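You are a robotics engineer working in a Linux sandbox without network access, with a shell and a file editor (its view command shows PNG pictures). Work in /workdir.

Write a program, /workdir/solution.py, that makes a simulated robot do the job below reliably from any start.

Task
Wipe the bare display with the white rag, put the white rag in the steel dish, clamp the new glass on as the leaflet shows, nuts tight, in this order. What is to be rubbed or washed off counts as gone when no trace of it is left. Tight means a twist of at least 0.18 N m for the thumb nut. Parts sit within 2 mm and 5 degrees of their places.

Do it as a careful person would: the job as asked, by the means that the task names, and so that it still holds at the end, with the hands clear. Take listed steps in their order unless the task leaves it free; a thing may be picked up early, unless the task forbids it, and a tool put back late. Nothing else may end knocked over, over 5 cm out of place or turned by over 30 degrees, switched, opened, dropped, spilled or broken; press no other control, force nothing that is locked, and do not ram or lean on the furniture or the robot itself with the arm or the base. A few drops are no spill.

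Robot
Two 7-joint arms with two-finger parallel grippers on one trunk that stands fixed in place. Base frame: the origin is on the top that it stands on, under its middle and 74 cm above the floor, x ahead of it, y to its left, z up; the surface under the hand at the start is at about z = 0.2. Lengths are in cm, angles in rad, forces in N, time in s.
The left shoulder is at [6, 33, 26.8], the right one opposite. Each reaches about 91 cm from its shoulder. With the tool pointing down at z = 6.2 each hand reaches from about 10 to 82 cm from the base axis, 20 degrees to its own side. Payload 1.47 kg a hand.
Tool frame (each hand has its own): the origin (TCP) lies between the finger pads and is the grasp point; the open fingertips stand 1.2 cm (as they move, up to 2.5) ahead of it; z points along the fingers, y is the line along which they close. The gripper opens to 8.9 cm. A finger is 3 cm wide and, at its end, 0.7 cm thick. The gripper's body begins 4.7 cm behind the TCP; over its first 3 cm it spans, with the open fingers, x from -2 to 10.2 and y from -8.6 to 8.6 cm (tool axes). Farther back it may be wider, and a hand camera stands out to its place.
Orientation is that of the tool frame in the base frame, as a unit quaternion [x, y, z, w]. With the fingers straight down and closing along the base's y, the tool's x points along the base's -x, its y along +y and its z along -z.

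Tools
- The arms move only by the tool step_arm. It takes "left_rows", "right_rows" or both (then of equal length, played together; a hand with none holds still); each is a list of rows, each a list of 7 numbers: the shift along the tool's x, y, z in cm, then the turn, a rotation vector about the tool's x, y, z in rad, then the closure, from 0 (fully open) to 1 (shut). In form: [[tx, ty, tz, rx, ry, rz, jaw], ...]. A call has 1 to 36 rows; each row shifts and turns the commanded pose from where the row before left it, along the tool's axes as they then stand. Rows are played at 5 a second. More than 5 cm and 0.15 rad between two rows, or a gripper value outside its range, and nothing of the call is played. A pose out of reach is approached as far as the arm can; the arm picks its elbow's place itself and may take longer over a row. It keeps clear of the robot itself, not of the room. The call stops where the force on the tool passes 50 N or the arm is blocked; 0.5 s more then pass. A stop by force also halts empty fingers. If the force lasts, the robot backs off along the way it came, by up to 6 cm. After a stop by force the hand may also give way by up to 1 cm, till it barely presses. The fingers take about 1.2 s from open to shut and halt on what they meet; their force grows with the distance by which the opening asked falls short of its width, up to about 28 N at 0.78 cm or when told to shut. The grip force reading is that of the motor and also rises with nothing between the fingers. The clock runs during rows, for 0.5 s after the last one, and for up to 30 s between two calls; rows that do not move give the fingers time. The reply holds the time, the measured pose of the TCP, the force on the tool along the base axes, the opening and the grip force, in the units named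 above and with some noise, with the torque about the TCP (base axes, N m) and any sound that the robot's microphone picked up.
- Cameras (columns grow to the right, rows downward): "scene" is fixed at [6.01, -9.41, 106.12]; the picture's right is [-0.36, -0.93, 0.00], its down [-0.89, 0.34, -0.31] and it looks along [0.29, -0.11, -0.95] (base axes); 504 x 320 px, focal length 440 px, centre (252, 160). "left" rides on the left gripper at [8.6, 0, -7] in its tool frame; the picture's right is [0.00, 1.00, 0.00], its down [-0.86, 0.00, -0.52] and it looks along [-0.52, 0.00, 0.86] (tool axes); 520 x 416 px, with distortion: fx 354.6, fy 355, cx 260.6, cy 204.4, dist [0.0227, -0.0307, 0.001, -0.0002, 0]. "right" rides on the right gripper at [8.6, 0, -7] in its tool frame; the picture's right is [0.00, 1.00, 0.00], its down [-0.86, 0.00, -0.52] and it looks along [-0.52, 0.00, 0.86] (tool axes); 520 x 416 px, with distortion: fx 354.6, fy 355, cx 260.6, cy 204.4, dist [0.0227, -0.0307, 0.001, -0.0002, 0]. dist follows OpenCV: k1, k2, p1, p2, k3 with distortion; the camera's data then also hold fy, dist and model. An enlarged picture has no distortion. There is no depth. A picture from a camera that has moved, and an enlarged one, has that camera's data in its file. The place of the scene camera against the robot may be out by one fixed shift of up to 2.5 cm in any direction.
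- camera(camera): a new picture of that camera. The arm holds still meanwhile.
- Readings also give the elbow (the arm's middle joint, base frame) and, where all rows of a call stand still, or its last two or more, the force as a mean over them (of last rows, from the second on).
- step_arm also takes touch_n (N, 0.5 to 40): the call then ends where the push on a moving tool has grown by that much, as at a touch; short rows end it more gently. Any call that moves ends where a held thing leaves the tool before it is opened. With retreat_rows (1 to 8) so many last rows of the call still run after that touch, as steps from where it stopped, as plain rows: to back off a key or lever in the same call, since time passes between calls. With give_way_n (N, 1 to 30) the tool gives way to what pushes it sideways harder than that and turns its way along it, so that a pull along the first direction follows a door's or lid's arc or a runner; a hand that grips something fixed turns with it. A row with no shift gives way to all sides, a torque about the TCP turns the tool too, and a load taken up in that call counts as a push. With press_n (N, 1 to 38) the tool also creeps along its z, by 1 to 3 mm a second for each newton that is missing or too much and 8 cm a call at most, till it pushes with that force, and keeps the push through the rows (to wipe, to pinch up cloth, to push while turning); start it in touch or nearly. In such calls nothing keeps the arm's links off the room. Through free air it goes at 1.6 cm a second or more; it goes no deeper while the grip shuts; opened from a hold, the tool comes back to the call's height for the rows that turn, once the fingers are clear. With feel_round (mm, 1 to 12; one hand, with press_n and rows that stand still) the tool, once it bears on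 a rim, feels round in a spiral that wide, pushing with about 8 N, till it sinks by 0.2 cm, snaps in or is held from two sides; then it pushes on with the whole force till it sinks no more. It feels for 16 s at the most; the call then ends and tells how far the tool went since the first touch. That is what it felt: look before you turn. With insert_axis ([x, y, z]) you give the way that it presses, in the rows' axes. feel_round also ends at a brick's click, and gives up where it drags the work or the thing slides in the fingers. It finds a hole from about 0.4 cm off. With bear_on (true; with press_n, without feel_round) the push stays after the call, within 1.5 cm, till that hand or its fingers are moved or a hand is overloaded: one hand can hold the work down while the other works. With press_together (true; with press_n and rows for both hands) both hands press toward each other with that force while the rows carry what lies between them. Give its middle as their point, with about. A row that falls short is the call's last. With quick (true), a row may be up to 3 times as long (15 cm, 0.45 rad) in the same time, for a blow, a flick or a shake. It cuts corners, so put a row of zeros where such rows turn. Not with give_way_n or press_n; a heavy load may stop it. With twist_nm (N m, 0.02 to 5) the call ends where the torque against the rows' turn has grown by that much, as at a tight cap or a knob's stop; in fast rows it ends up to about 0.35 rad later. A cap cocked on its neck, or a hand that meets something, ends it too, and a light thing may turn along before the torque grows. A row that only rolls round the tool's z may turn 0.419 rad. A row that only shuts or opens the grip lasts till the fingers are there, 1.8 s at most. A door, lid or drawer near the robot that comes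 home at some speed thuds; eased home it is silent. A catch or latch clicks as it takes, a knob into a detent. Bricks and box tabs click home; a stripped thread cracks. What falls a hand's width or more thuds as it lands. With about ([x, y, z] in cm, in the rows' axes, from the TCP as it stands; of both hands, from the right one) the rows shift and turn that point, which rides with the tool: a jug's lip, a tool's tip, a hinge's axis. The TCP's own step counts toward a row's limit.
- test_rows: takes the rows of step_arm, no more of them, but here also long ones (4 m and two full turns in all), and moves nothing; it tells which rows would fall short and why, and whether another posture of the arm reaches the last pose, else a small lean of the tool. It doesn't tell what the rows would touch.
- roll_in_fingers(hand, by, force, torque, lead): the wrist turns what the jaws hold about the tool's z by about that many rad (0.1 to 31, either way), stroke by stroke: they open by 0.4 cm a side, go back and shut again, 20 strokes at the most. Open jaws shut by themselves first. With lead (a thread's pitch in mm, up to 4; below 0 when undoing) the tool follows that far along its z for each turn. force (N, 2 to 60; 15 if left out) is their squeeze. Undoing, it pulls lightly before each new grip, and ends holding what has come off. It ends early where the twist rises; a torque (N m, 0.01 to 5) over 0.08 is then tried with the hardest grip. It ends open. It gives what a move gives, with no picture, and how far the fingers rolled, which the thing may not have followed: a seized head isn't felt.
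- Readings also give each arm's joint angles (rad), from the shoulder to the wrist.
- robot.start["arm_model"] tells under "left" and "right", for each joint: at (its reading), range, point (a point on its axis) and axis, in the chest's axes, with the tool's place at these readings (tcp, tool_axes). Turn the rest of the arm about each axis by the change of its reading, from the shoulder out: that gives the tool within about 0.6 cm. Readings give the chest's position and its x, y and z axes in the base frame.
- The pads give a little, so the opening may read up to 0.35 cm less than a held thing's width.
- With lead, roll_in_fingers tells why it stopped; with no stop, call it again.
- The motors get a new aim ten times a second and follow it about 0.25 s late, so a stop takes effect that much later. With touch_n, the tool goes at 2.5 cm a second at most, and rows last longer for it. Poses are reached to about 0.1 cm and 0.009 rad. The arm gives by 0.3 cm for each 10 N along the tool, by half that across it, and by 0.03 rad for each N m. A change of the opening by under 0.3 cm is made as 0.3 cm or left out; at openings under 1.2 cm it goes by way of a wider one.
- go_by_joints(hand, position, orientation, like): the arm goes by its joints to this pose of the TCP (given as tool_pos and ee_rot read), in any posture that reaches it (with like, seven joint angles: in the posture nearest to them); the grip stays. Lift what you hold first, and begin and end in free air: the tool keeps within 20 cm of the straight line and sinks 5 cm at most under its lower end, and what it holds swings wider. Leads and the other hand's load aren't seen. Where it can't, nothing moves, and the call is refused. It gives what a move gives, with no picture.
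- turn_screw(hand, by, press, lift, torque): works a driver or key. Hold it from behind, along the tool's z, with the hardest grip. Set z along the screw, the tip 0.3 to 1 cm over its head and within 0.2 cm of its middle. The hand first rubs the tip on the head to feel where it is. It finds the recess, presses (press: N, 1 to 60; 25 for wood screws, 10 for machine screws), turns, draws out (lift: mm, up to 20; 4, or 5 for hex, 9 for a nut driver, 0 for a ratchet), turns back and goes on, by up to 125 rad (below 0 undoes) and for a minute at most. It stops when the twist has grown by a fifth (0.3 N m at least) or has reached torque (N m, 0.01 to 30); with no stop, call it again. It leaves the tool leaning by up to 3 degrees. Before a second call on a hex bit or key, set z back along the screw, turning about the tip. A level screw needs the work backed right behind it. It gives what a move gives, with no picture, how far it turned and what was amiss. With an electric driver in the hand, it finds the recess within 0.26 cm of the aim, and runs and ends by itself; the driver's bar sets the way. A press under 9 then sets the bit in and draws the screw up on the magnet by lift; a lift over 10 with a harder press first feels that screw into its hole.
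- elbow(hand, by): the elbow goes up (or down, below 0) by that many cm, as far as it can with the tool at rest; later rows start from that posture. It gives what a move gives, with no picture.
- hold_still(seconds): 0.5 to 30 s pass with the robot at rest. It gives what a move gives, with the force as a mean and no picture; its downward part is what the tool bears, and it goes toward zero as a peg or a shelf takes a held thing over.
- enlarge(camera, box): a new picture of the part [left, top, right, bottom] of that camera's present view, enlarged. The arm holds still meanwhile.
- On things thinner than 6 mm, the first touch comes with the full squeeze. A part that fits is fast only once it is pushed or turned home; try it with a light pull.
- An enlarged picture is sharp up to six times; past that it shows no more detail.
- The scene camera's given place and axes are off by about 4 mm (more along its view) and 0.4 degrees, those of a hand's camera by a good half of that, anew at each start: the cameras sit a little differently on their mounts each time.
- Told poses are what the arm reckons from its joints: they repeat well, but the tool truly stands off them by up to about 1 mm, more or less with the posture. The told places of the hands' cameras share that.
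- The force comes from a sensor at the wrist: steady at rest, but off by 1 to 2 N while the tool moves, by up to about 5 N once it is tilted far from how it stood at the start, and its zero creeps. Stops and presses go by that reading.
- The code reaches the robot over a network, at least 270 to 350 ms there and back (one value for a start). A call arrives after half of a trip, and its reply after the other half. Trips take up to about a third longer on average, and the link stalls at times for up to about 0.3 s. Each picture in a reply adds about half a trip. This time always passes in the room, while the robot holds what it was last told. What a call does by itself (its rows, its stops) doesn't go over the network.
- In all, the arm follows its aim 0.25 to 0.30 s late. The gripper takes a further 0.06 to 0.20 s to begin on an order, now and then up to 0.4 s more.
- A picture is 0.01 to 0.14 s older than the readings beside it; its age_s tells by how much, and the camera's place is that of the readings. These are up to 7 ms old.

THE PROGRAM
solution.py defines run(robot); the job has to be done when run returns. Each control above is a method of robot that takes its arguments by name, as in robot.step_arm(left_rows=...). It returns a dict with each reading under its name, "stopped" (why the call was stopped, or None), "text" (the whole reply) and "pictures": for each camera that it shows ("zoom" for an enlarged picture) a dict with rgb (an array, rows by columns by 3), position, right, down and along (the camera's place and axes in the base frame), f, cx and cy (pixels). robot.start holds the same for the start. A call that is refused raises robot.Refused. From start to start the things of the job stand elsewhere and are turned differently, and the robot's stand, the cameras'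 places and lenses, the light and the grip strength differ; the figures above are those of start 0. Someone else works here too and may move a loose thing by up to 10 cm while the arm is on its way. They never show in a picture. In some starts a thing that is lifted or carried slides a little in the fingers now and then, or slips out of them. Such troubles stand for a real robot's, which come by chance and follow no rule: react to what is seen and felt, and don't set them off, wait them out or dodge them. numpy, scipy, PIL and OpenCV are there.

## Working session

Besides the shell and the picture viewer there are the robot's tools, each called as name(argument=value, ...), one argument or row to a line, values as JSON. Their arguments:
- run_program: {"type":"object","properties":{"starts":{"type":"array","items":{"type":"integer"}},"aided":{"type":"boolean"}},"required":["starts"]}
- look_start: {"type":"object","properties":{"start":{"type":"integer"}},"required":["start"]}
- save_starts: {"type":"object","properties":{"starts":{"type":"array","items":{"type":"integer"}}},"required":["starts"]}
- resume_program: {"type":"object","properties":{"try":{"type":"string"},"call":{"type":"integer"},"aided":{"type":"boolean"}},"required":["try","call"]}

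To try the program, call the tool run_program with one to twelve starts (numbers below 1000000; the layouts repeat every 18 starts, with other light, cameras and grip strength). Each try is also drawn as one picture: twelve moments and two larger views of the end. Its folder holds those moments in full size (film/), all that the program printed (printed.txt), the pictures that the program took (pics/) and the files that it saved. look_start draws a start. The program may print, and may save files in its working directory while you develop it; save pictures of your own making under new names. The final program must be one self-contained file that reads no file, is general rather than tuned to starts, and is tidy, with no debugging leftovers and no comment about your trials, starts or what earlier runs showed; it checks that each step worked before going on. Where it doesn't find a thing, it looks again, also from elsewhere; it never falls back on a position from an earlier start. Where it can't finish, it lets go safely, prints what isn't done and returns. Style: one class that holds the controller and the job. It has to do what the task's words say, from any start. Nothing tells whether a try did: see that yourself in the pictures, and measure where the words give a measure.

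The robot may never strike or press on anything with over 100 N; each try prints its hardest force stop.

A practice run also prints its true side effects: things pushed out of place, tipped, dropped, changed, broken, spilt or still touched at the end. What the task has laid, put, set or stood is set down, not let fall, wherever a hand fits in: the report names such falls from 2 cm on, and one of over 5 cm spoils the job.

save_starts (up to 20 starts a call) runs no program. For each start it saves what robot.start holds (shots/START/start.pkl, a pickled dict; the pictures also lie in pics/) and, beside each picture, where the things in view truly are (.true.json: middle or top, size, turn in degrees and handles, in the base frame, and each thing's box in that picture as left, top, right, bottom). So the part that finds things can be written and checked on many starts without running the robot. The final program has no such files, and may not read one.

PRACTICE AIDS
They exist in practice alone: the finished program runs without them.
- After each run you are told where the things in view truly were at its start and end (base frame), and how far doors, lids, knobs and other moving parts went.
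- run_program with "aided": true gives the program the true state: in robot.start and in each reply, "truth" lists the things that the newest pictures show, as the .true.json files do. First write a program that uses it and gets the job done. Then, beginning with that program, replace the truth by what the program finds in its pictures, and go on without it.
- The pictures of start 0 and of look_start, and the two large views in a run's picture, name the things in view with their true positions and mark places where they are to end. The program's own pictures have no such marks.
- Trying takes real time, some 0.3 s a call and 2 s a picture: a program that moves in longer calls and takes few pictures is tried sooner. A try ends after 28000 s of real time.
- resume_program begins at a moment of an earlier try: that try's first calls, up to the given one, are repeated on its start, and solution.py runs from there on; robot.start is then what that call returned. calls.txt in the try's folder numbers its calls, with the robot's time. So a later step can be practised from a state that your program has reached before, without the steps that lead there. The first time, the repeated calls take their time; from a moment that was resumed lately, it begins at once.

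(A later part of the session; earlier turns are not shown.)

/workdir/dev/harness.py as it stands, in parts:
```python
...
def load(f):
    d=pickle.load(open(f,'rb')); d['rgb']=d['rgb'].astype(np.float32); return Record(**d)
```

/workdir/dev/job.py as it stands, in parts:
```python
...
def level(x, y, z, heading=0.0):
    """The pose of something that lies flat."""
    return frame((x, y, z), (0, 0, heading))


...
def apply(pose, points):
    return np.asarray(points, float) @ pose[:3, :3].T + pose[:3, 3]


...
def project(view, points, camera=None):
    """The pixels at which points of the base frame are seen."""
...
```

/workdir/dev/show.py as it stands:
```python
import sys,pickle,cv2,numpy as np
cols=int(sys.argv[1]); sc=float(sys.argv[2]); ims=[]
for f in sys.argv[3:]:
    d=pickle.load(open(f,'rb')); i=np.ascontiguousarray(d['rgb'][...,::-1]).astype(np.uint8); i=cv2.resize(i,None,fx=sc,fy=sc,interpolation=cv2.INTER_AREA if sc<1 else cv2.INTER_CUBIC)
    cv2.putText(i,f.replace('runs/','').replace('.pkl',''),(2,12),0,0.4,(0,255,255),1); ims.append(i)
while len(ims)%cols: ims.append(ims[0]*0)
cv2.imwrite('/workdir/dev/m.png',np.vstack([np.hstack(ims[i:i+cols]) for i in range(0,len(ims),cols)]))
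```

run_program(
  starts=[0,1,2,5,6,8,12,14,15,17],
  aided=true,
)

```text
start 0: the program ran to its end; ended at 95 s after 56 calls; force stops 0; side effects: none; picture: runs/018_start0/film.png
truly, at the start (base frame, cm): white rag middle [38.9, -31.4, 1.5], its own corners [[40.5, -28.7, 2.2], [41.4, -29.4, 1.6], [41.2, -29.4, 1.0], [39.9, -29.1, 0.5]], 31% lying open; bare display middle [25.2, -6.4, 1.5], turned -3.0 degrees; dish top [41.5, -19.8, 0.6], turned -90.0 degrees; end guide middle [29.3, -68.9, 0.7], turned 98.0 degrees; cover glass middle [25.8, 4.6, 1.4], turned -3.0 degrees; silicone pad middle [39.5, -45.8, 0.6], turned 40.0 degrees; pressure plate middle [19.2, -51.3, 0.6], turned 13.0 degrees; nylon washer middle [39.6, -36.8, 0.5], turned -12.0 degrees; nylon washer middle [34.6, -54.9, 0.5], turned 113.0 degrees; thumb nut middle [47.2, -4.2, 0.9], turned 62.0 degrees; thumb nut middle [42.7, 9.1, 0.9], turned -75.0 degrees; steel dish middle [41.5, -19.8, 1.3], turned -90.0 degrees; glass rest middle [25.6, -0.4, 0.8], turned -93.0 degrees; leaflet middle [61.4, -36.8, 13.5], turned -101.0 degrees; stock carton middle [65.1, 26.4, 7.5], turned 3.0 degrees; stock carton middle [65.3, 26.7, 4.5], turned 0.0 degrees
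truly, at the end (base frame, cm): white rag middle [38.9, -31.4, 1.5], its own corners [[40.5, -28.7, 2.2], [41.4, -29.4, 1.6], [41.2, -29.4, 1.0], [39.9, -29.1, 0.5]], 31% lying open; bare display middle [25.2, -6.4, 1.5], turned -3.0 degrees; dish top [41.5, -19.8, 0.6], turned -90.0 degrees; cover glass middle [25.8, 4.6, 1.4], turned -3.0 degrees; silicone pad middle [39.5, -45.8, 0.6], turned 40.0 degrees; pressure plate middle [19.2, -51.3, 0.6], turned 13.0 degrees; nylon washer middle [39.6, -36.8, 0.5], turned -12.0 degrees; nylon washer middle [34.6, -54.9, 0.5], turned 113.0 degrees; thumb nut middle [47.2, -4.2, 0.9], turned 62.0 degrees; thumb nut middle [42.7, 9.1, 0.9], turned -75.0 degrees; stock carton middle [65.1, 26.4, 7.5], turned 3.0 degrees; glass rest middle [25.6, -0.4, 0.8], turned -93.0 degrees; stock carton middle [65.3, 26.7, 4.5], turned 0.0 degrees; stock carton middle [65.5, 27.0, 1.5], turned -2.0 degrees

start 1: the program ran to its end; ended at 90 s after 54 calls; force stops 0; side effects: none; picture: runs/018_start1/film.png
truly, at the start (base frame, cm): white rag middle [38.9, -26.3, 1.5], its own corners [[40.6, -23.7, 2.2], [41.4, -24.4, 1.6], [41.2, -24.4, 1.0], [39.9, -24.1, 0.5]], 31% lying open; bare display middle [27.8, 4.2, 1.5], turned -7.0 degrees; dish top [41.5, -14.8, 0.6], turned -90.0 degrees; end guide middle [29.5, -52.3, 0.8], turned -50.0 degrees; cover glass middle [29.2, 15.1, 1.4], turned -7.0 degrees; silicone pad middle [44.2, -38.4, 0.6], turned -108.0 degrees; pressure plate middle [19.9, -42.7, 0.6], turned -97.0 degrees; nylon washer middle [52.5, -52.1, 0.5], turned 175.0 degrees; nylon washer middle [36.6, -57.0, 0.5], turned 56.0 degrees; thumb nut middle [40.3, 7.3, 0.9], turned -169.0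 degrees; thumb nut middle [45.6, -4.8, 0.9], turned -149.0 degrees; steel dish middle [41.5, -14.8, 1.3], turned -90.0 degrees; glass rest middle [28.6, 10.1, 0.8], turned -97.0 degrees; leaflet middle [64.0, -27.3, 13.5], turned -98.0 degrees
truly, at the end (base frame, cm): bare display middle [27.8, 4.2, 1.5], turned -7.0 degrees; dish top [41.5, -14.8, 0.6], turned -90.0 degrees; cover glass middle [29.2, 15.1, 1.4], turned -7.0 degrees; silicone pad middle [44.2, -38.4, 0.6], turned -108.0 degrees; pressure plate middle [19.9, -42.7, 0.6], turned -97.0 degrees; nylon washer middle [52.5, -52.1, 0.5], turned 175.0 degrees; nylon washer middle [36.6, -57.0, 0.5], turned 56.0 degrees; thumb nut middle [40.3, 7.3, 0.9], turned -169.0 degrees; thumb nut middle [45.6, -4.8, 0.9], turned -149.0 degrees; glass rest middle [28.6, 10.1, 0.8], turned -97.0 degrees

start 2: the program ran to its end; ended at 93 s after 56 calls; force stops 0; side effects: none; picture: runs/018_start2/film.png
truly, at the start (base frame, cm): white rag middle [38.9, -26.3, 1.5], its own corners [[40.6, -23.7, 2.2], [41.4, -24.4, 1.6], [41.2, -24.4, 1.0], [39.9, -24.1, 0.5]], 31% lying open; bare display middle [35.2, -1.9, 1.5], turned 10.0 degrees; dish top [43.8, -14.9, 0.6], turned 91.0 degrees; end guide middle [33.5, -56.5, 0.8], turned -88.0 degrees; cover glass middle [33.2, 8.9, 1.4], turned 10.0 degrees; silicone pad middle [37.1, -40.1, 0.6], turned -91.0 degrees; pressure plate middle [21.6, -49.5, 0.6], turned -107.0 degrees; nylon washer middle [35.1, -49.5, 0.5], turned 21.0 degrees; nylon washer middle [49.0, -32.1, 0.5], turned 99.0 degrees; thumb nut middle [46.5, -4.2, 0.9], turned 55.0 degrees; thumb nut middle [20.2, -12.3, 0.9], turned 162.0 degrees; glass rest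 middle [34.1, 4.0, 0.8], turned -80.0 degrees; steel dish middle [43.8, -14.9, 1.3], turned 91.0 degrees
truly, at the end (base frame, cm): white rag middle [38.9, -26.3, 1.5], its own corners [[40.6, -23.7, 2.2], [41.4, -24.4, 1.6], [41.2, -24.4, 1.0], [39.9, -24.1, 0.5]], 31% lying open; bare display middle [35.2, -1.9, 1.5], turned 10.0 degrees; dish top [43.8, -14.9, 0.6], turned 91.0 degrees; cover glass middle [33.2, 8.9, 1.4], turned 10.0 degrees; silicone pad middle [37.1, -40.1, 0.6], turned -91.0 degrees; pressure plate middle [21.6, -49.5, 0.6], turned -107.0 degrees; nylon washer middle [49.0, -32.1, 0.5], turned 99.0 degrees; thumb nut middle [46.5, -4.2, 0.9], turned 55.0 degrees; thumb nut middle [20.2, -12.3, 0.9], turned 162.0 degrees; glass rest middle [34.1, 4.0, 0.8], turned -80.0 degrees; stock carton middle [65.1, 31.4, 7.5], turned 3.0 degrees; stock carton middle [65.3, 31.7, 4.5], turned 0.0 degrees; stock carton middle [65.5, 32.0, 1.5], turned -2.0 degrees

start 5: the program ran to its end; ended at 103 s after 59 calls; force stops 0; side effects: none; picture: runs/018_start5/film.png
truly, at the start (base frame, cm): white rag middle [38.9, -26.3, 1.5], its own corners [[40.6, -23.7, 2.2], [41.4, -24.4, 1.6], [41.2, -24.4, 1.0], [39.9, -24.1, 0.5]], 31% lying open; bare display middle [23.1, -2.0, 1.5], turned -16.0 degrees; dish top [42.9, -11.6, 0.6], turned 78.0 degrees; end guide middle [48.1, -54.6, 0.8], turned 160.0 degrees; cover glass middle [26.1, 8.6, 1.4], turned -16.0 degrees; silicone pad middle [37.7, -39.7, 0.6], turned -85.0 degrees; pressure plate middle [19.5, -45.9, 0.6], turned -97.0 degrees; nylon washer middle [45.0, -24.9, 0.5], turned 22.0 degrees; nylon washer middle [35.7, -64.8, 0.3], turned -153.0 degrees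; thumb nut middle [26.2, 20.7, 0.9], turned -111.0 degrees; thumb nut middle [39.9, 11.8, 0.9], turned -20.0 degrees; leaflet middle [63.4, -11.7, 13.5], turned -83.0 degrees; steel dish middle [42.9, -11.6, 1.3], turned 78.0 degrees; glass rest middle [24.7, 3.8, 0.8], turned -106.0 degrees; stock carton middle [65.1, 31.4, 7.5], turned 3.0 degrees; stock carton middle [65.3, 31.7, 4.5], turned 0.0 degrees
truly, at the end (base frame, cm): white rag middle [38.9, -26.3, 1.5], its own corners [[40.6, -23.7, 2.2], [41.4, -24.4, 1.6], [41.2, -24.4, 1.0], [39.9, -24.1, 0.5]], 31% lying open; bare display middle [23.1, -2.0, 1.5], turned -16.0 degrees; dish top [42.9, -11.6, 0.6], turned 78.0 degrees; end guide middle [48.1, -54.6, 0.8], turned 160.0 degrees; cover glass middle [26.1, 8.6, 1.4], turned -16.0 degrees; silicone pad middle [37.7, -39.7, 0.6], turned -85.0 degrees; pressure plate middle [19.5, -45.9, 0.6], turned -97.0 degrees; nylon washer middle [45.0, -24.9, 0.5], turned 22.0 degrees; nylon washer middle [35.7, -64.8, 0.3], turned -153.0 degrees; thumb nut middle [26.2, 20.7, 0.9], turned -111.0 degrees; thumb nut middle [39.9, 11.8, 0.9], turned -20.0 degrees; glass rest middle [24.7, 3.8, 0.8], turned -106.0 degrees; stock carton middle [65.1, 31.4, 7.5], turned 3.0 degrees; stock carton middle [65.3, 31.7, 4.5], turned 0.0 degrees; stock carton middle [65.5, 32.0, 1.5], turned -2.0 degrees

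start 6: the program ran to its end; ended at 93 s after 56 calls; force stops 0; side effects: none; picture: runs/018_start6/film.png
truly, at the start (base frame, cm): white rag middle [33.9, -31.3, 1.5], its own corners [[35.6, -28.7, 2.2], [36.4, -29.4, 1.6], [36.2, -29.4, 1.0], [34.9, -29.1, 0.5]], 31% lying open; bare display middle [17.1, -1.6, 1.5], turned 1.0 degrees; dish top [36.5, -19.8, 0.6], turned -90.0 degrees; end guide middle [42.1, -62.2, 0.8], turned -79.0 degrees; cover glass middle [16.9, 9.4, 1.4], turned 1.0 degrees; silicone pad middle [24.6, -44.9, 0.6], turned -82.0 degrees; pressure plate middle [15.4, -61.6, 0.6], turned -177.0 degrees; nylon washer middle [33.1, -43.6, 0.5], turned 71.0 degrees; thumb nut middle [32.9, -3.9, 0.9], turned 105.0 degrees; thumb nut middle [27.8, 0.9, 0.9], turned 0.0 degrees; leaflet middle [57.6, -16.4, 13.5], turned -85.0 degrees; steel dish middle [36.5, -19.8, 1.3], turned -90.0 degrees; glass rest middle [17.0, 4.4, 0.8], turned -89.0 degrees
truly, at the end (base frame, cm): white rag middle [33.9, -31.3, 1.5], its own corners [[35.6, -28.7, 2.2], [36.4, -29.4, 1.6], [36.2, -29.4, 1.0], [34.9, -29.1, 0.5]], 31% lying open; bare display middle [17.1, -1.6, 1.5], turned 1.0 degrees; dish top [36.5, -19.8, 0.6], turned -90.0 degrees; end guide middle [42.1, -62.2, 0.8], turned -79.0 degrees; cover glass middle [16.9, 9.4, 1.4], turned 1.0 degrees; silicone pad middle [24.6, -44.9, 0.6], turned -82.0 degrees; pressure plate middle [15.4, -61.6, 0.6], turned -177.0 degrees; thumb nut middle [32.9, -3.9, 0.9], turned 105.0 degrees; thumb nut middle [27.8, 0.9, 0.9], turned 0.0 degrees; stock carton middle [60.1, 26.4, 7.5], turned 3.0 degrees; stock carton middle [60.3, 26.7, 4.5], turned 0.0 degrees; stock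 carton middle [60.5, 27.0, 1.5], turned -2.0 degrees; glass rest middle [17.0, 4.4, 0.8], turned -89.0 degrees; steel dish middle [36.5, -19.8, 1.3], turned -90.0 degrees

start 8: the program ran to its end; ended at 93 s after 57 calls; force stops 0; side effects: none; picture: runs/018_start8/film.png
truly, at the start (base frame, cm): white rag middle [38.9, -26.4, 1.5], its own corners [[40.5, -23.7, 2.2], [41.4, -24.4, 1.6], [41.2, -24.4, 1.0], [39.9, -24.1, 0.5]], 31% lying open; bare display middle [24.1, -0.9, 1.5], turned -14.0 degrees; dish top [42.5, -8.4, 0.6], turned -179.0 degrees; end guide middle [44.4, -33.3, 0.8], turned 25.0 degrees; cover glass middle [26.8, 9.8, 1.4], turned -14.0 degrees; silicone pad middle [40.2, -44.1, 0.6], turned -22.0 degrees; pressure plate middle [19.6, -54.9, 0.6], turned -121.0 degrees; nylon washer middle [38.1, -60.6, 0.5], turned 148.0 degrees; thumb nut middle [20.1, -14.7, 0.9], turned 90.0 degrees; thumb nut middle [40.5, 4.5, 0.9], turned 125.0 degrees; leaflet middle [64.2, -18.1, 13.5], turned -98.0 degrees; steel dish middle [42.5, -8.4, 1.3], turned -179.0 degrees; glass rest middle [25.6, 4.9, 0.8], turned -104.0 degrees; stock carton middle [65.1, 31.4, 7.5], turned 3.0 degrees; stock carton middle [65.3, 31.7, 4.5], turned 0.0 degrees
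truly, at the end (base frame, cm): white rag middle [38.9, -26.4, 1.5], its own corners [[40.5, -23.7, 2.2], [41.4, -24.4, 1.6], [41.2, -24.4, 1.0], [39.9, -24.1, 0.5]], 31% lying open; bare display middle [24.1, -0.9, 1.5], turned -14.0 degrees; dish top [42.5, -8.4, 0.6], turned -179.0 degrees; end guide middle [44.4, -33.3, 0.8], turned 25.0 degrees; cover glass middle [26.8, 9.8, 1.4], turned -14.0 degrees; silicone pad middle [40.2, -44.1, 0.6], turned -22.0 degrees; pressure plate middle [19.6, -54.9, 0.6], turned -121.0 degrees; thumb nut middle [20.1, -14.7, 0.9], turned 90.0 degrees; thumb nut middle [40.5, 4.5, 0.9], turned 125.0 degrees; glass rest middle [25.6, 4.9, 0.8], turned -104.0 degrees; stock carton middle [65.1, 31.4, 7.5], turned 3.0 degrees; stock carton middle [65.3, 31.7, 4.5], turned 0.0 degrees; stock carton middle [65.5, 32.0, 1.5], turned -2.0 degrees; steel dish middle [42.5, -8.4, 1.3], turned -179.0 degrees

start 12: the program ran to its end; ended at 94 s after 56 calls; force stops 0; side effects: none; picture: runs/018_start12/film.png
truly, at the start (base frame, cm): white rag middle [38.9, -21.3, 1.5], its own corners [[40.6, -18.7, 2.2], [41.4, -19.4, 1.6], [41.2, -19.4, 1.0], [39.9, -19.1, 0.5]], 31% lying open; bare display middle [24.4, 1.8, 1.5], turned 17.0 degrees; dish top [41.5, -9.8, 0.6], turned -90.0 degrees; end guide middle [47.1, -45.8, 0.8], turned 50.0 degrees; cover glass middle [21.3, 12.3, 1.4], turned 17.0 degrees; silicone pad middle [35.6, -36.0, 0.6], turned -113.0 degrees; pressure plate middle [24.7, -41.1, 0.6], turned -86.0 degrees; nylon washer middle [45.4, -21.3, 0.5], turned 80.0 degrees; nylon washer middle [39.3, -26.1, 0.5], turned -143.0 degrees; thumb nut middle [19.3, -18.8, 0.8], turned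 79.0 degrees; thumb nut middle [45.1, 1.0, 0.9], turned -46.0 degrees; leaflet middle [63.0, -8.0, 13.5], turned -80.0 degrees; steel dish middle [41.5, -9.8, 1.3], turned -90.0 degrees; glass rest middle [22.7, 7.5, 0.8], turned -73.0 degrees; stock carton middle [65.1, 36.4, 7.5], turned 3.0 degrees; stock carton middle [65.3, 36.7, 4.5], turned 0.0 degrees
truly, at the end (base frame, cm): white rag middle [38.9, -21.3, 1.5], its own corners [[40.6, -18.7, 2.2], [41.4, -19.4, 1.6], [41.2, -19.4, 1.0], [39.9, -19.1, 0.5]], 31% lying open; bare display middle [24.4, 1.8, 1.5], turned 17.0 degrees; dish top [41.5, -9.8, 0.6], turned -90.0 degrees; end guide middle [47.1, -45.8, 0.8], turned 50.0 degrees; cover glass middle [21.3, 12.3, 1.4], turned 17.0 degrees; silicone pad middle [35.6, -36.0, 0.6], turned -113.0 degrees; pressure plate middle [24.7, -41.1, 0.6], turned -86.0 degrees; nylon washer middle [45.4, -21.3, 0.5], turned 80.0 degrees; nylon washer middle [39.3, -26.1, 0.5], turned -143.0 degrees; thumb nut middle [19.3, -18.8, 0.8], turned 79.0 degrees; thumb nut middle [45.1, 1.0, 0.9], turned -46.0 degrees; glass rest middle [22.7, 7.5, 0.8], turned -73.0 degrees; stock carton middle [65.1, 36.4, 7.5], turned 3.0 degrees; stock carton middle [65.5, 37.0, 1.5], turned -2.0 degrees; steel dish middle [41.5, -9.8, 1.3], turned -90.0 degrees

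start 14: the program ran to its end; ended at 106 s after 60 calls; force stops 0; side effects: none; picture: runs/018_start14/film.png
truly, at the start (base frame, cm): white rag middle [33.9, -21.3, 1.5], its own corners [[35.6, -18.7, 2.2], [36.4, -19.4, 1.6], [36.2, -19.4, 1.0], [34.9, -19.1, 0.5]], 31% lying open; bare display middle [28.3, 7.0, 1.5], turned 31.0 degrees; dish top [36.1, -10.9, 0.6], turned -18.0 degrees; end guide middle [39.8, -43.7, 0.8], turned -175.0 degrees; cover glass middle [22.6, 16.4, 1.4], turned 31.0 degrees; silicone pad middle [27.3, -40.3, 0.6], turned -94.0 degrees; pressure plate middle [18.0, -47.7, 0.6], turned -87.0 degrees; nylon washer middle [17.0, -2.6, 0.5], turned -121.0 degrees; nylon washer middle [38.3, -53.1, 0.5], turned -129.0 degrees; thumb nut middle [14.8, -15.5, 0.9], turned -29.0 degrees; thumb nut middle [44.6, 6.3, 0.9], turned -127.0 degrees; leaflet middle [59.5, -13.7, 13.5], turned -93.0 degrees; steel dish middle [36.1, -10.9, 1.3], turned -18.0 degrees; glass rest middle [25.2, 12.1, 0.8], turned -59.0 degrees
truly, at the end (base frame, cm): white rag middle [33.9, -21.3, 1.5], its own corners [[35.6, -18.7, 2.2], [36.4, -19.4, 1.6], [36.2, -19.4, 1.0], [34.9, -19.1, 0.5]], 31% lying open; bare display middle [28.3, 7.0, 1.5], turned 31.0 degrees; dish top [36.1, -10.9, 0.6], turned -18.0 degrees; end guide middle [39.8, -43.7, 0.8], turned -175.0 degrees; cover glass middle [22.6, 16.4, 1.4], turned 31.0 degrees; silicone pad middle [27.3, -40.3, 0.6], turned -94.0 degrees; pressure plate middle [18.0, -47.7, 0.6], turned -87.0 degrees; nylon washer middle [17.0, -2.6, 0.5], turned -121.0 degrees; nylon washer middle [38.3, -53.1, 0.5], turned -129.0 degrees; thumb nut middle [14.8, -15.5, 0.9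], turned -29.0 degrees; thumb nut middle [44.6, 6.3, 0.9], turned -127.0 degrees; glass rest middle [25.2, 12.1, 0.8], turned -59.0 degrees; steel dish middle [36.1, -10.9, 1.3], turned -18.0 degrees

start 15: the program ran to its end; ended at 99 s after 57 calls; force stops 0; side effects: none; picture: runs/018_start15/film.png
truly, at the start (base frame, cm): white rag middle [38.9, -26.3, 1.5], its own corners [[40.6, -23.7, 2.2], [41.4, -24.4, 1.6], [41.2, -24.4, 1.0], [39.9, -24.1, 0.5]], 31% lying open; bare display middle [26.7, -0.6, 1.5], turned -13.0 degrees; dish top [41.5, -14.8, 0.6], turned -90.0 degrees; end guide middle [46.0, -61.6, 0.8], turned -14.0 degrees; cover glass middle [29.3, 10.1, 1.4], turned -13.0 degrees; silicone pad middle [41.4, -42.4, 0.6], turned 31.0 degrees; pressure plate middle [23.0, -48.8, 0.6], turned -118.0 degrees; nylon washer middle [40.6, -31.6, 0.5], turned 1.0 degrees; nylon washer middle [27.6, -63.5, 0.4], turned 55.0 degrees; thumb nut middle [47.6, -2.9, 0.9], turned 118.0 degrees; thumb nut middle [53.4, 0.3, 0.9], turned 134.0 degrees; steel dish middle [41.5, -14.8, 1.3], turned -90.0 degrees; glass rest middle [28.1, 5.2, 0.8], turned -103.0 degrees; leaflet middle [62.5, -25.6, 13.5], turned -94.0 degrees
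truly, at the end (base frame, cm): bare display middle [26.7, -0.6, 1.5], turned -13.0 degrees; dish top [41.5, -14.8, 0.6], turned -90.0 degrees; end guide middle [46.0, -61.6, 0.8], turned -14.0 degrees; cover glass middle [29.3, 10.1, 1.4], turned -13.0 degrees; silicone pad middle [41.4, -42.4, 0.6], turned 31.0 degrees; pressure plate middle [23.0, -48.8, 0.6], turned -118.0 degrees; thumb nut middle [47.6, -2.9, 0.9], turned 118.0 degrees; thumb nut middle [53.4, 0.3, 0.9], turned 134.0 degrees; glass rest middle [28.1, 5.2, 0.8], turned -103.0 degrees; stock carton middle [65.1, 31.4, 7.5], turned 3.0 degrees; stock carton middle [65.3, 31.7, 4.5], turned 0.0 degrees; stock carton middle [65.5, 32.0, 1.5], turned -2.0 degrees

start 17: the program ran to its end; ended at 97 s after 59 calls; force stops 0; side effects: none; picture: runs/018_start17/film.png
truly, at the start (base frame, cm): white rag middle [38.9, -31.3, 1.5], its own corners [[40.6, -28.7, 2.2], [41.4, -29.4, 1.6], [41.2, -29.4, 1.0], [39.9, -29.1, 0.5]], 31% lying open; bare display middle [19.5, -3.3, 1.5], turned -31.0 degrees; dish top [41.5, -19.8, 0.6], turned -90.0 degrees; end guide middle [41.9, -43.8, 0.8], turned -18.0 degrees; cover glass middle [25.1, 6.1, 1.4], turned -31.0 degrees; silicone pad middle [33.0, -43.2, 0.6], turned -86.0 degrees; pressure plate middle [19.4, -61.4, 0.6], turned 166.0 degrees; nylon washer middle [50.3, -60.1, 0.5], turned 61.0 degrees; nylon washer middle [40.3, -59.9, 0.5], turned 155.0 degrees; thumb nut middle [30.2, 15.9, 0.9], turned 10.0 degrees; thumb nut middle [31.8, -12.1, 0.9], turned 9.0 degrees; steel dish middle [41.5, -19.8, 1.3], turned -90.0 degrees; leaflet middle [58.9, -28.2, 13.5], turned -87.0 degrees; glass rest middle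 [22.6, 1.8, 0.8], turned -121.0 degrees; stock carton middle [65.1, 26.4, 7.5], turned 3.0 degrees; stock carton middle [65.3, 26.7, 4.5], turned 0.0 degrees
truly, at the end (base frame, cm): white rag middle [38.9, -31.3, 1.5], its own corners [[40.6, -28.7, 2.2], [41.4, -29.4, 1.6], [41.2, -29.4, 1.0], [39.9, -29.1, 0.5]], 31% lying open; bare display middle [19.5, -3.3, 1.5], turned -31.0 degrees; dish top [41.5, -19.8, 0.6], turned -90.0 degrees; end guide middle [41.9, -43.8, 0.8], turned -18.0 degrees; cover glass middle [25.1, 6.1, 1.4], turned -31.0 degrees; silicone pad middle [33.0, -43.2, 0.6], turned -86.0 degrees; pressure plate middle [19.4, -61.4, 0.6], turned 166.0 degrees; nylon washer middle [50.3, -60.1, 0.5], turned 61.0 degrees; nylon washer middle [40.3, -59.9, 0.5], turned 155.0 degrees; thumb nut middle [30.2, 15.9, 0.9], turned 10.0 degrees; thumb nut middle [31.8, -12.1, 0.9], turned 9.0 degrees; stock carton middle [65.1, 26.4, 7.5], turned 3.0 degrees; glass rest middle [22.6, 1.8, 0.8], turned -121.0 degrees; stock carton middle [65.3, 26.7, 4.5], turned 0.0 degrees; stock carton middle [65.5, 27.0, 1.5], turned -2.0 degrees
```

```bash
cd /workdir; grep -h -v "True" runs/018_*/log.txt | cut -c1-200; python3 dev/show.py 5 0.75 $(for s in 0 1 2 5 6 8 12 14 15 17; do ls runs/018_start$s/v001*.pkl runs/018_start$s/v004*.pkl; done)
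```

```text
[  41.6|   52] no way pressure plate [19.9, -42.7, 0.6]
[  82.3|  111] no way pressure plate [19.9, -42.7, 0.6]
[  60.8|   79] no way thumb nut [53.4, 0.3, 0.9]
   REFUSED go_by_joints it found no way there; nothing moved {'position': [30.2, 15.9, 9.8], 'like': [1.39, 1.06, -0.72, 0.97, -2.5, -1.3, -0.43]}
[  55.8|   74] nut False [30.2 15.9  9.8]
[  58.3|   75] no way thumb nut [26.2, 20.7, 0.9]
   REFUSED go_by_joints it found no way there; nothing moved {'position': [39.9, 11.8, 9.8], 'like': [1.12, 1.17, -0.69, 0.73, -2.5, -1.39, -1.07]}
[  65.4|   83] nut False [39.9 11.8  9.8]
   posture off 0.26 [ 1.098 -0.027 -0.     2.488 -0.     0.681  0.819] [ 0.84  -0.028  0.257  2.489  0.012  0.681  0.803]
```

View /workdir/dev/m.png

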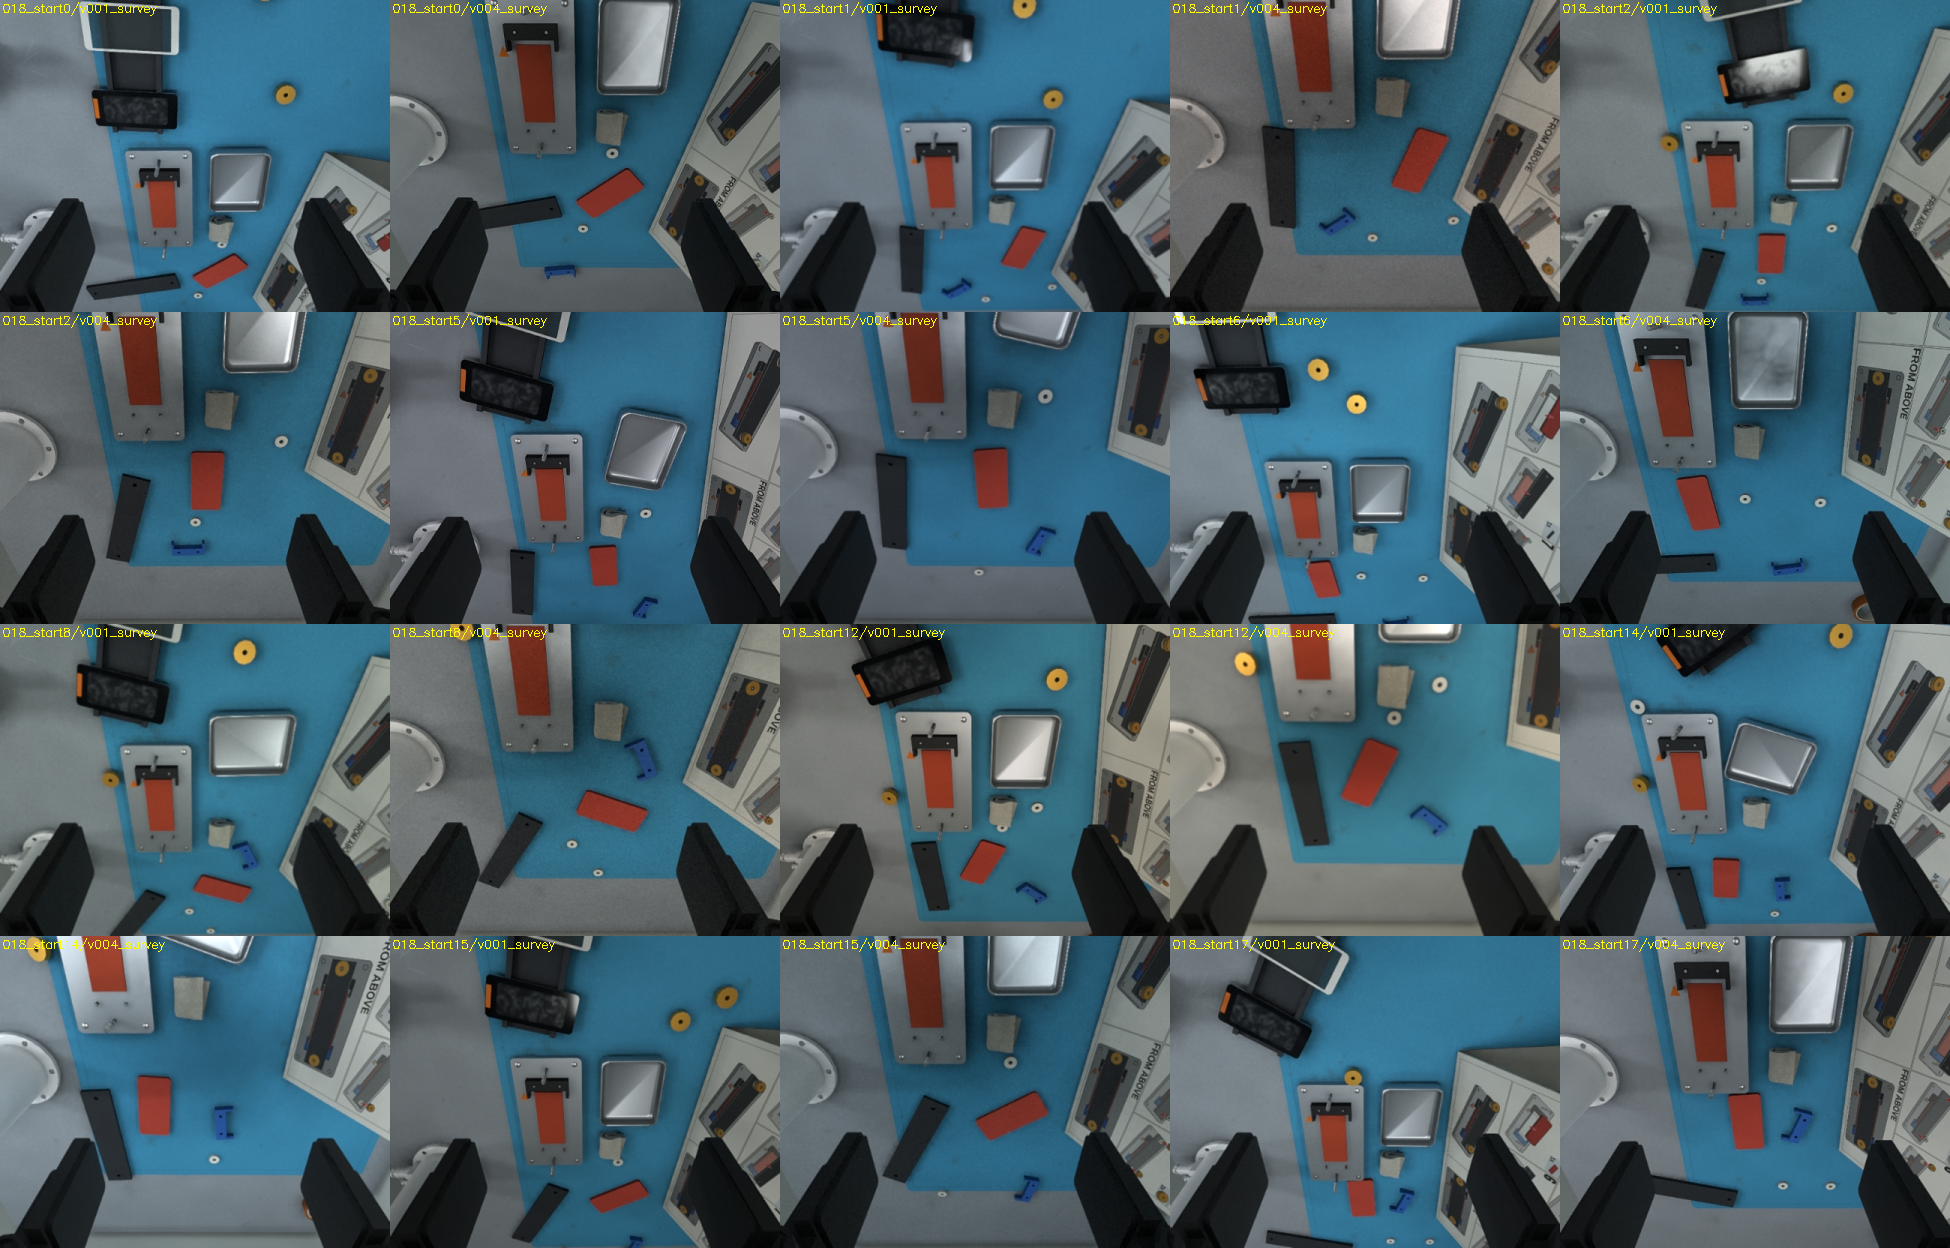

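```bash
cd /workdir; cat > dev/cs.py <<'E'
from harness import *
import glob,collections
S=collections.defaultdict(list)
for f in sorted(glob.glob('runs/01[78]_*/v*.pkl')):
    v=load(f); im=cv2.GaussianBlur(v.rgb,(0,0),0.8)+4
    a=np.log(im[...,0]/im[...,1]); b=np.log(im[...,2]/im[...,1]); L=im.mean(2)
    mat=(a<-0.4)&(b>0.05)&(b<0.45)&(L>30)
    if mat.mean()<0.03: print('nomat',f); continue
    ma,mb,mL=np.median(a[mat]),np.median(b[mat]),np.median(L[mat])
    S['mat'].append((ma,mb,mL,0,0,1))
    def add(n,P):
        u=np.round(project(v,P)).astype(int)
        if 5<u[0]<515 and 5<u[1]<255 or (140<u[0]<380 and 5<u[1]<400):
            x,y=u; S[n].append((a[y,x],b[y,x],L[y,x],a[y,x]-ma,b[y,x]-mb,L[y,x]/mL))
    if v.tag not in('survey',):
      for t in v.truth:
        if t['name'].split()[-1]!=v.tag and v.tag!='jig': continue
        n=t['name']; 
        if 'centre' not in t: continue
        c=np.array(t['centre']); T=level(c[0],c[1],t.get('foot_top_z',[0,2.5])[1],np.radians(t.get('yaw',0)))
        off={'thumb nut':(0,.8,0),'nylon washer':(0,.68,0),'cover glass':(5.7,0,0),'bare display':(-5.65,0,0)}.get(n,(0,0,0))
        add(n,apply(T,off))
        if n=='white rag' and v.tag=='jig': add('table',[c[0]-23,c[1]+8,0]); add('bed',[c[0]-11,c[1]+6.4,1.5]); add('alu',[c[0]-7,c[1]+6.4,1.2])
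for n,x in S.items():
    x=np.array(x); print('%-15s'%n,len(x),' | '.join('%5.2f %5.2f %5.2f'%tuple(np.percentile(x[:,k],[0,50,100])) for k in range(6)))
E
PYTHONPATH=dev python3 dev/cs.py;  python3 dev/show.py 6 0.62 $(for s in 1 12 14 15; do ls runs/018_start$s/v*{pad,plate,guide,washer,nut,rag,dish,display,glass}.pkl 2>/dev/null| head -9; done)
```

```text
Traceback (most recent call last):
  File "/workdir/dev/cs.py", line 1, in <module>
    from harness import *
  File "/workdir/dev/harness.py", line 2, in <module>
    from job import *
  File "/workdir/dev/job.py", line 9, in <module>
    import cv2
ModuleNotFoundError: No module named 'cv2'
```

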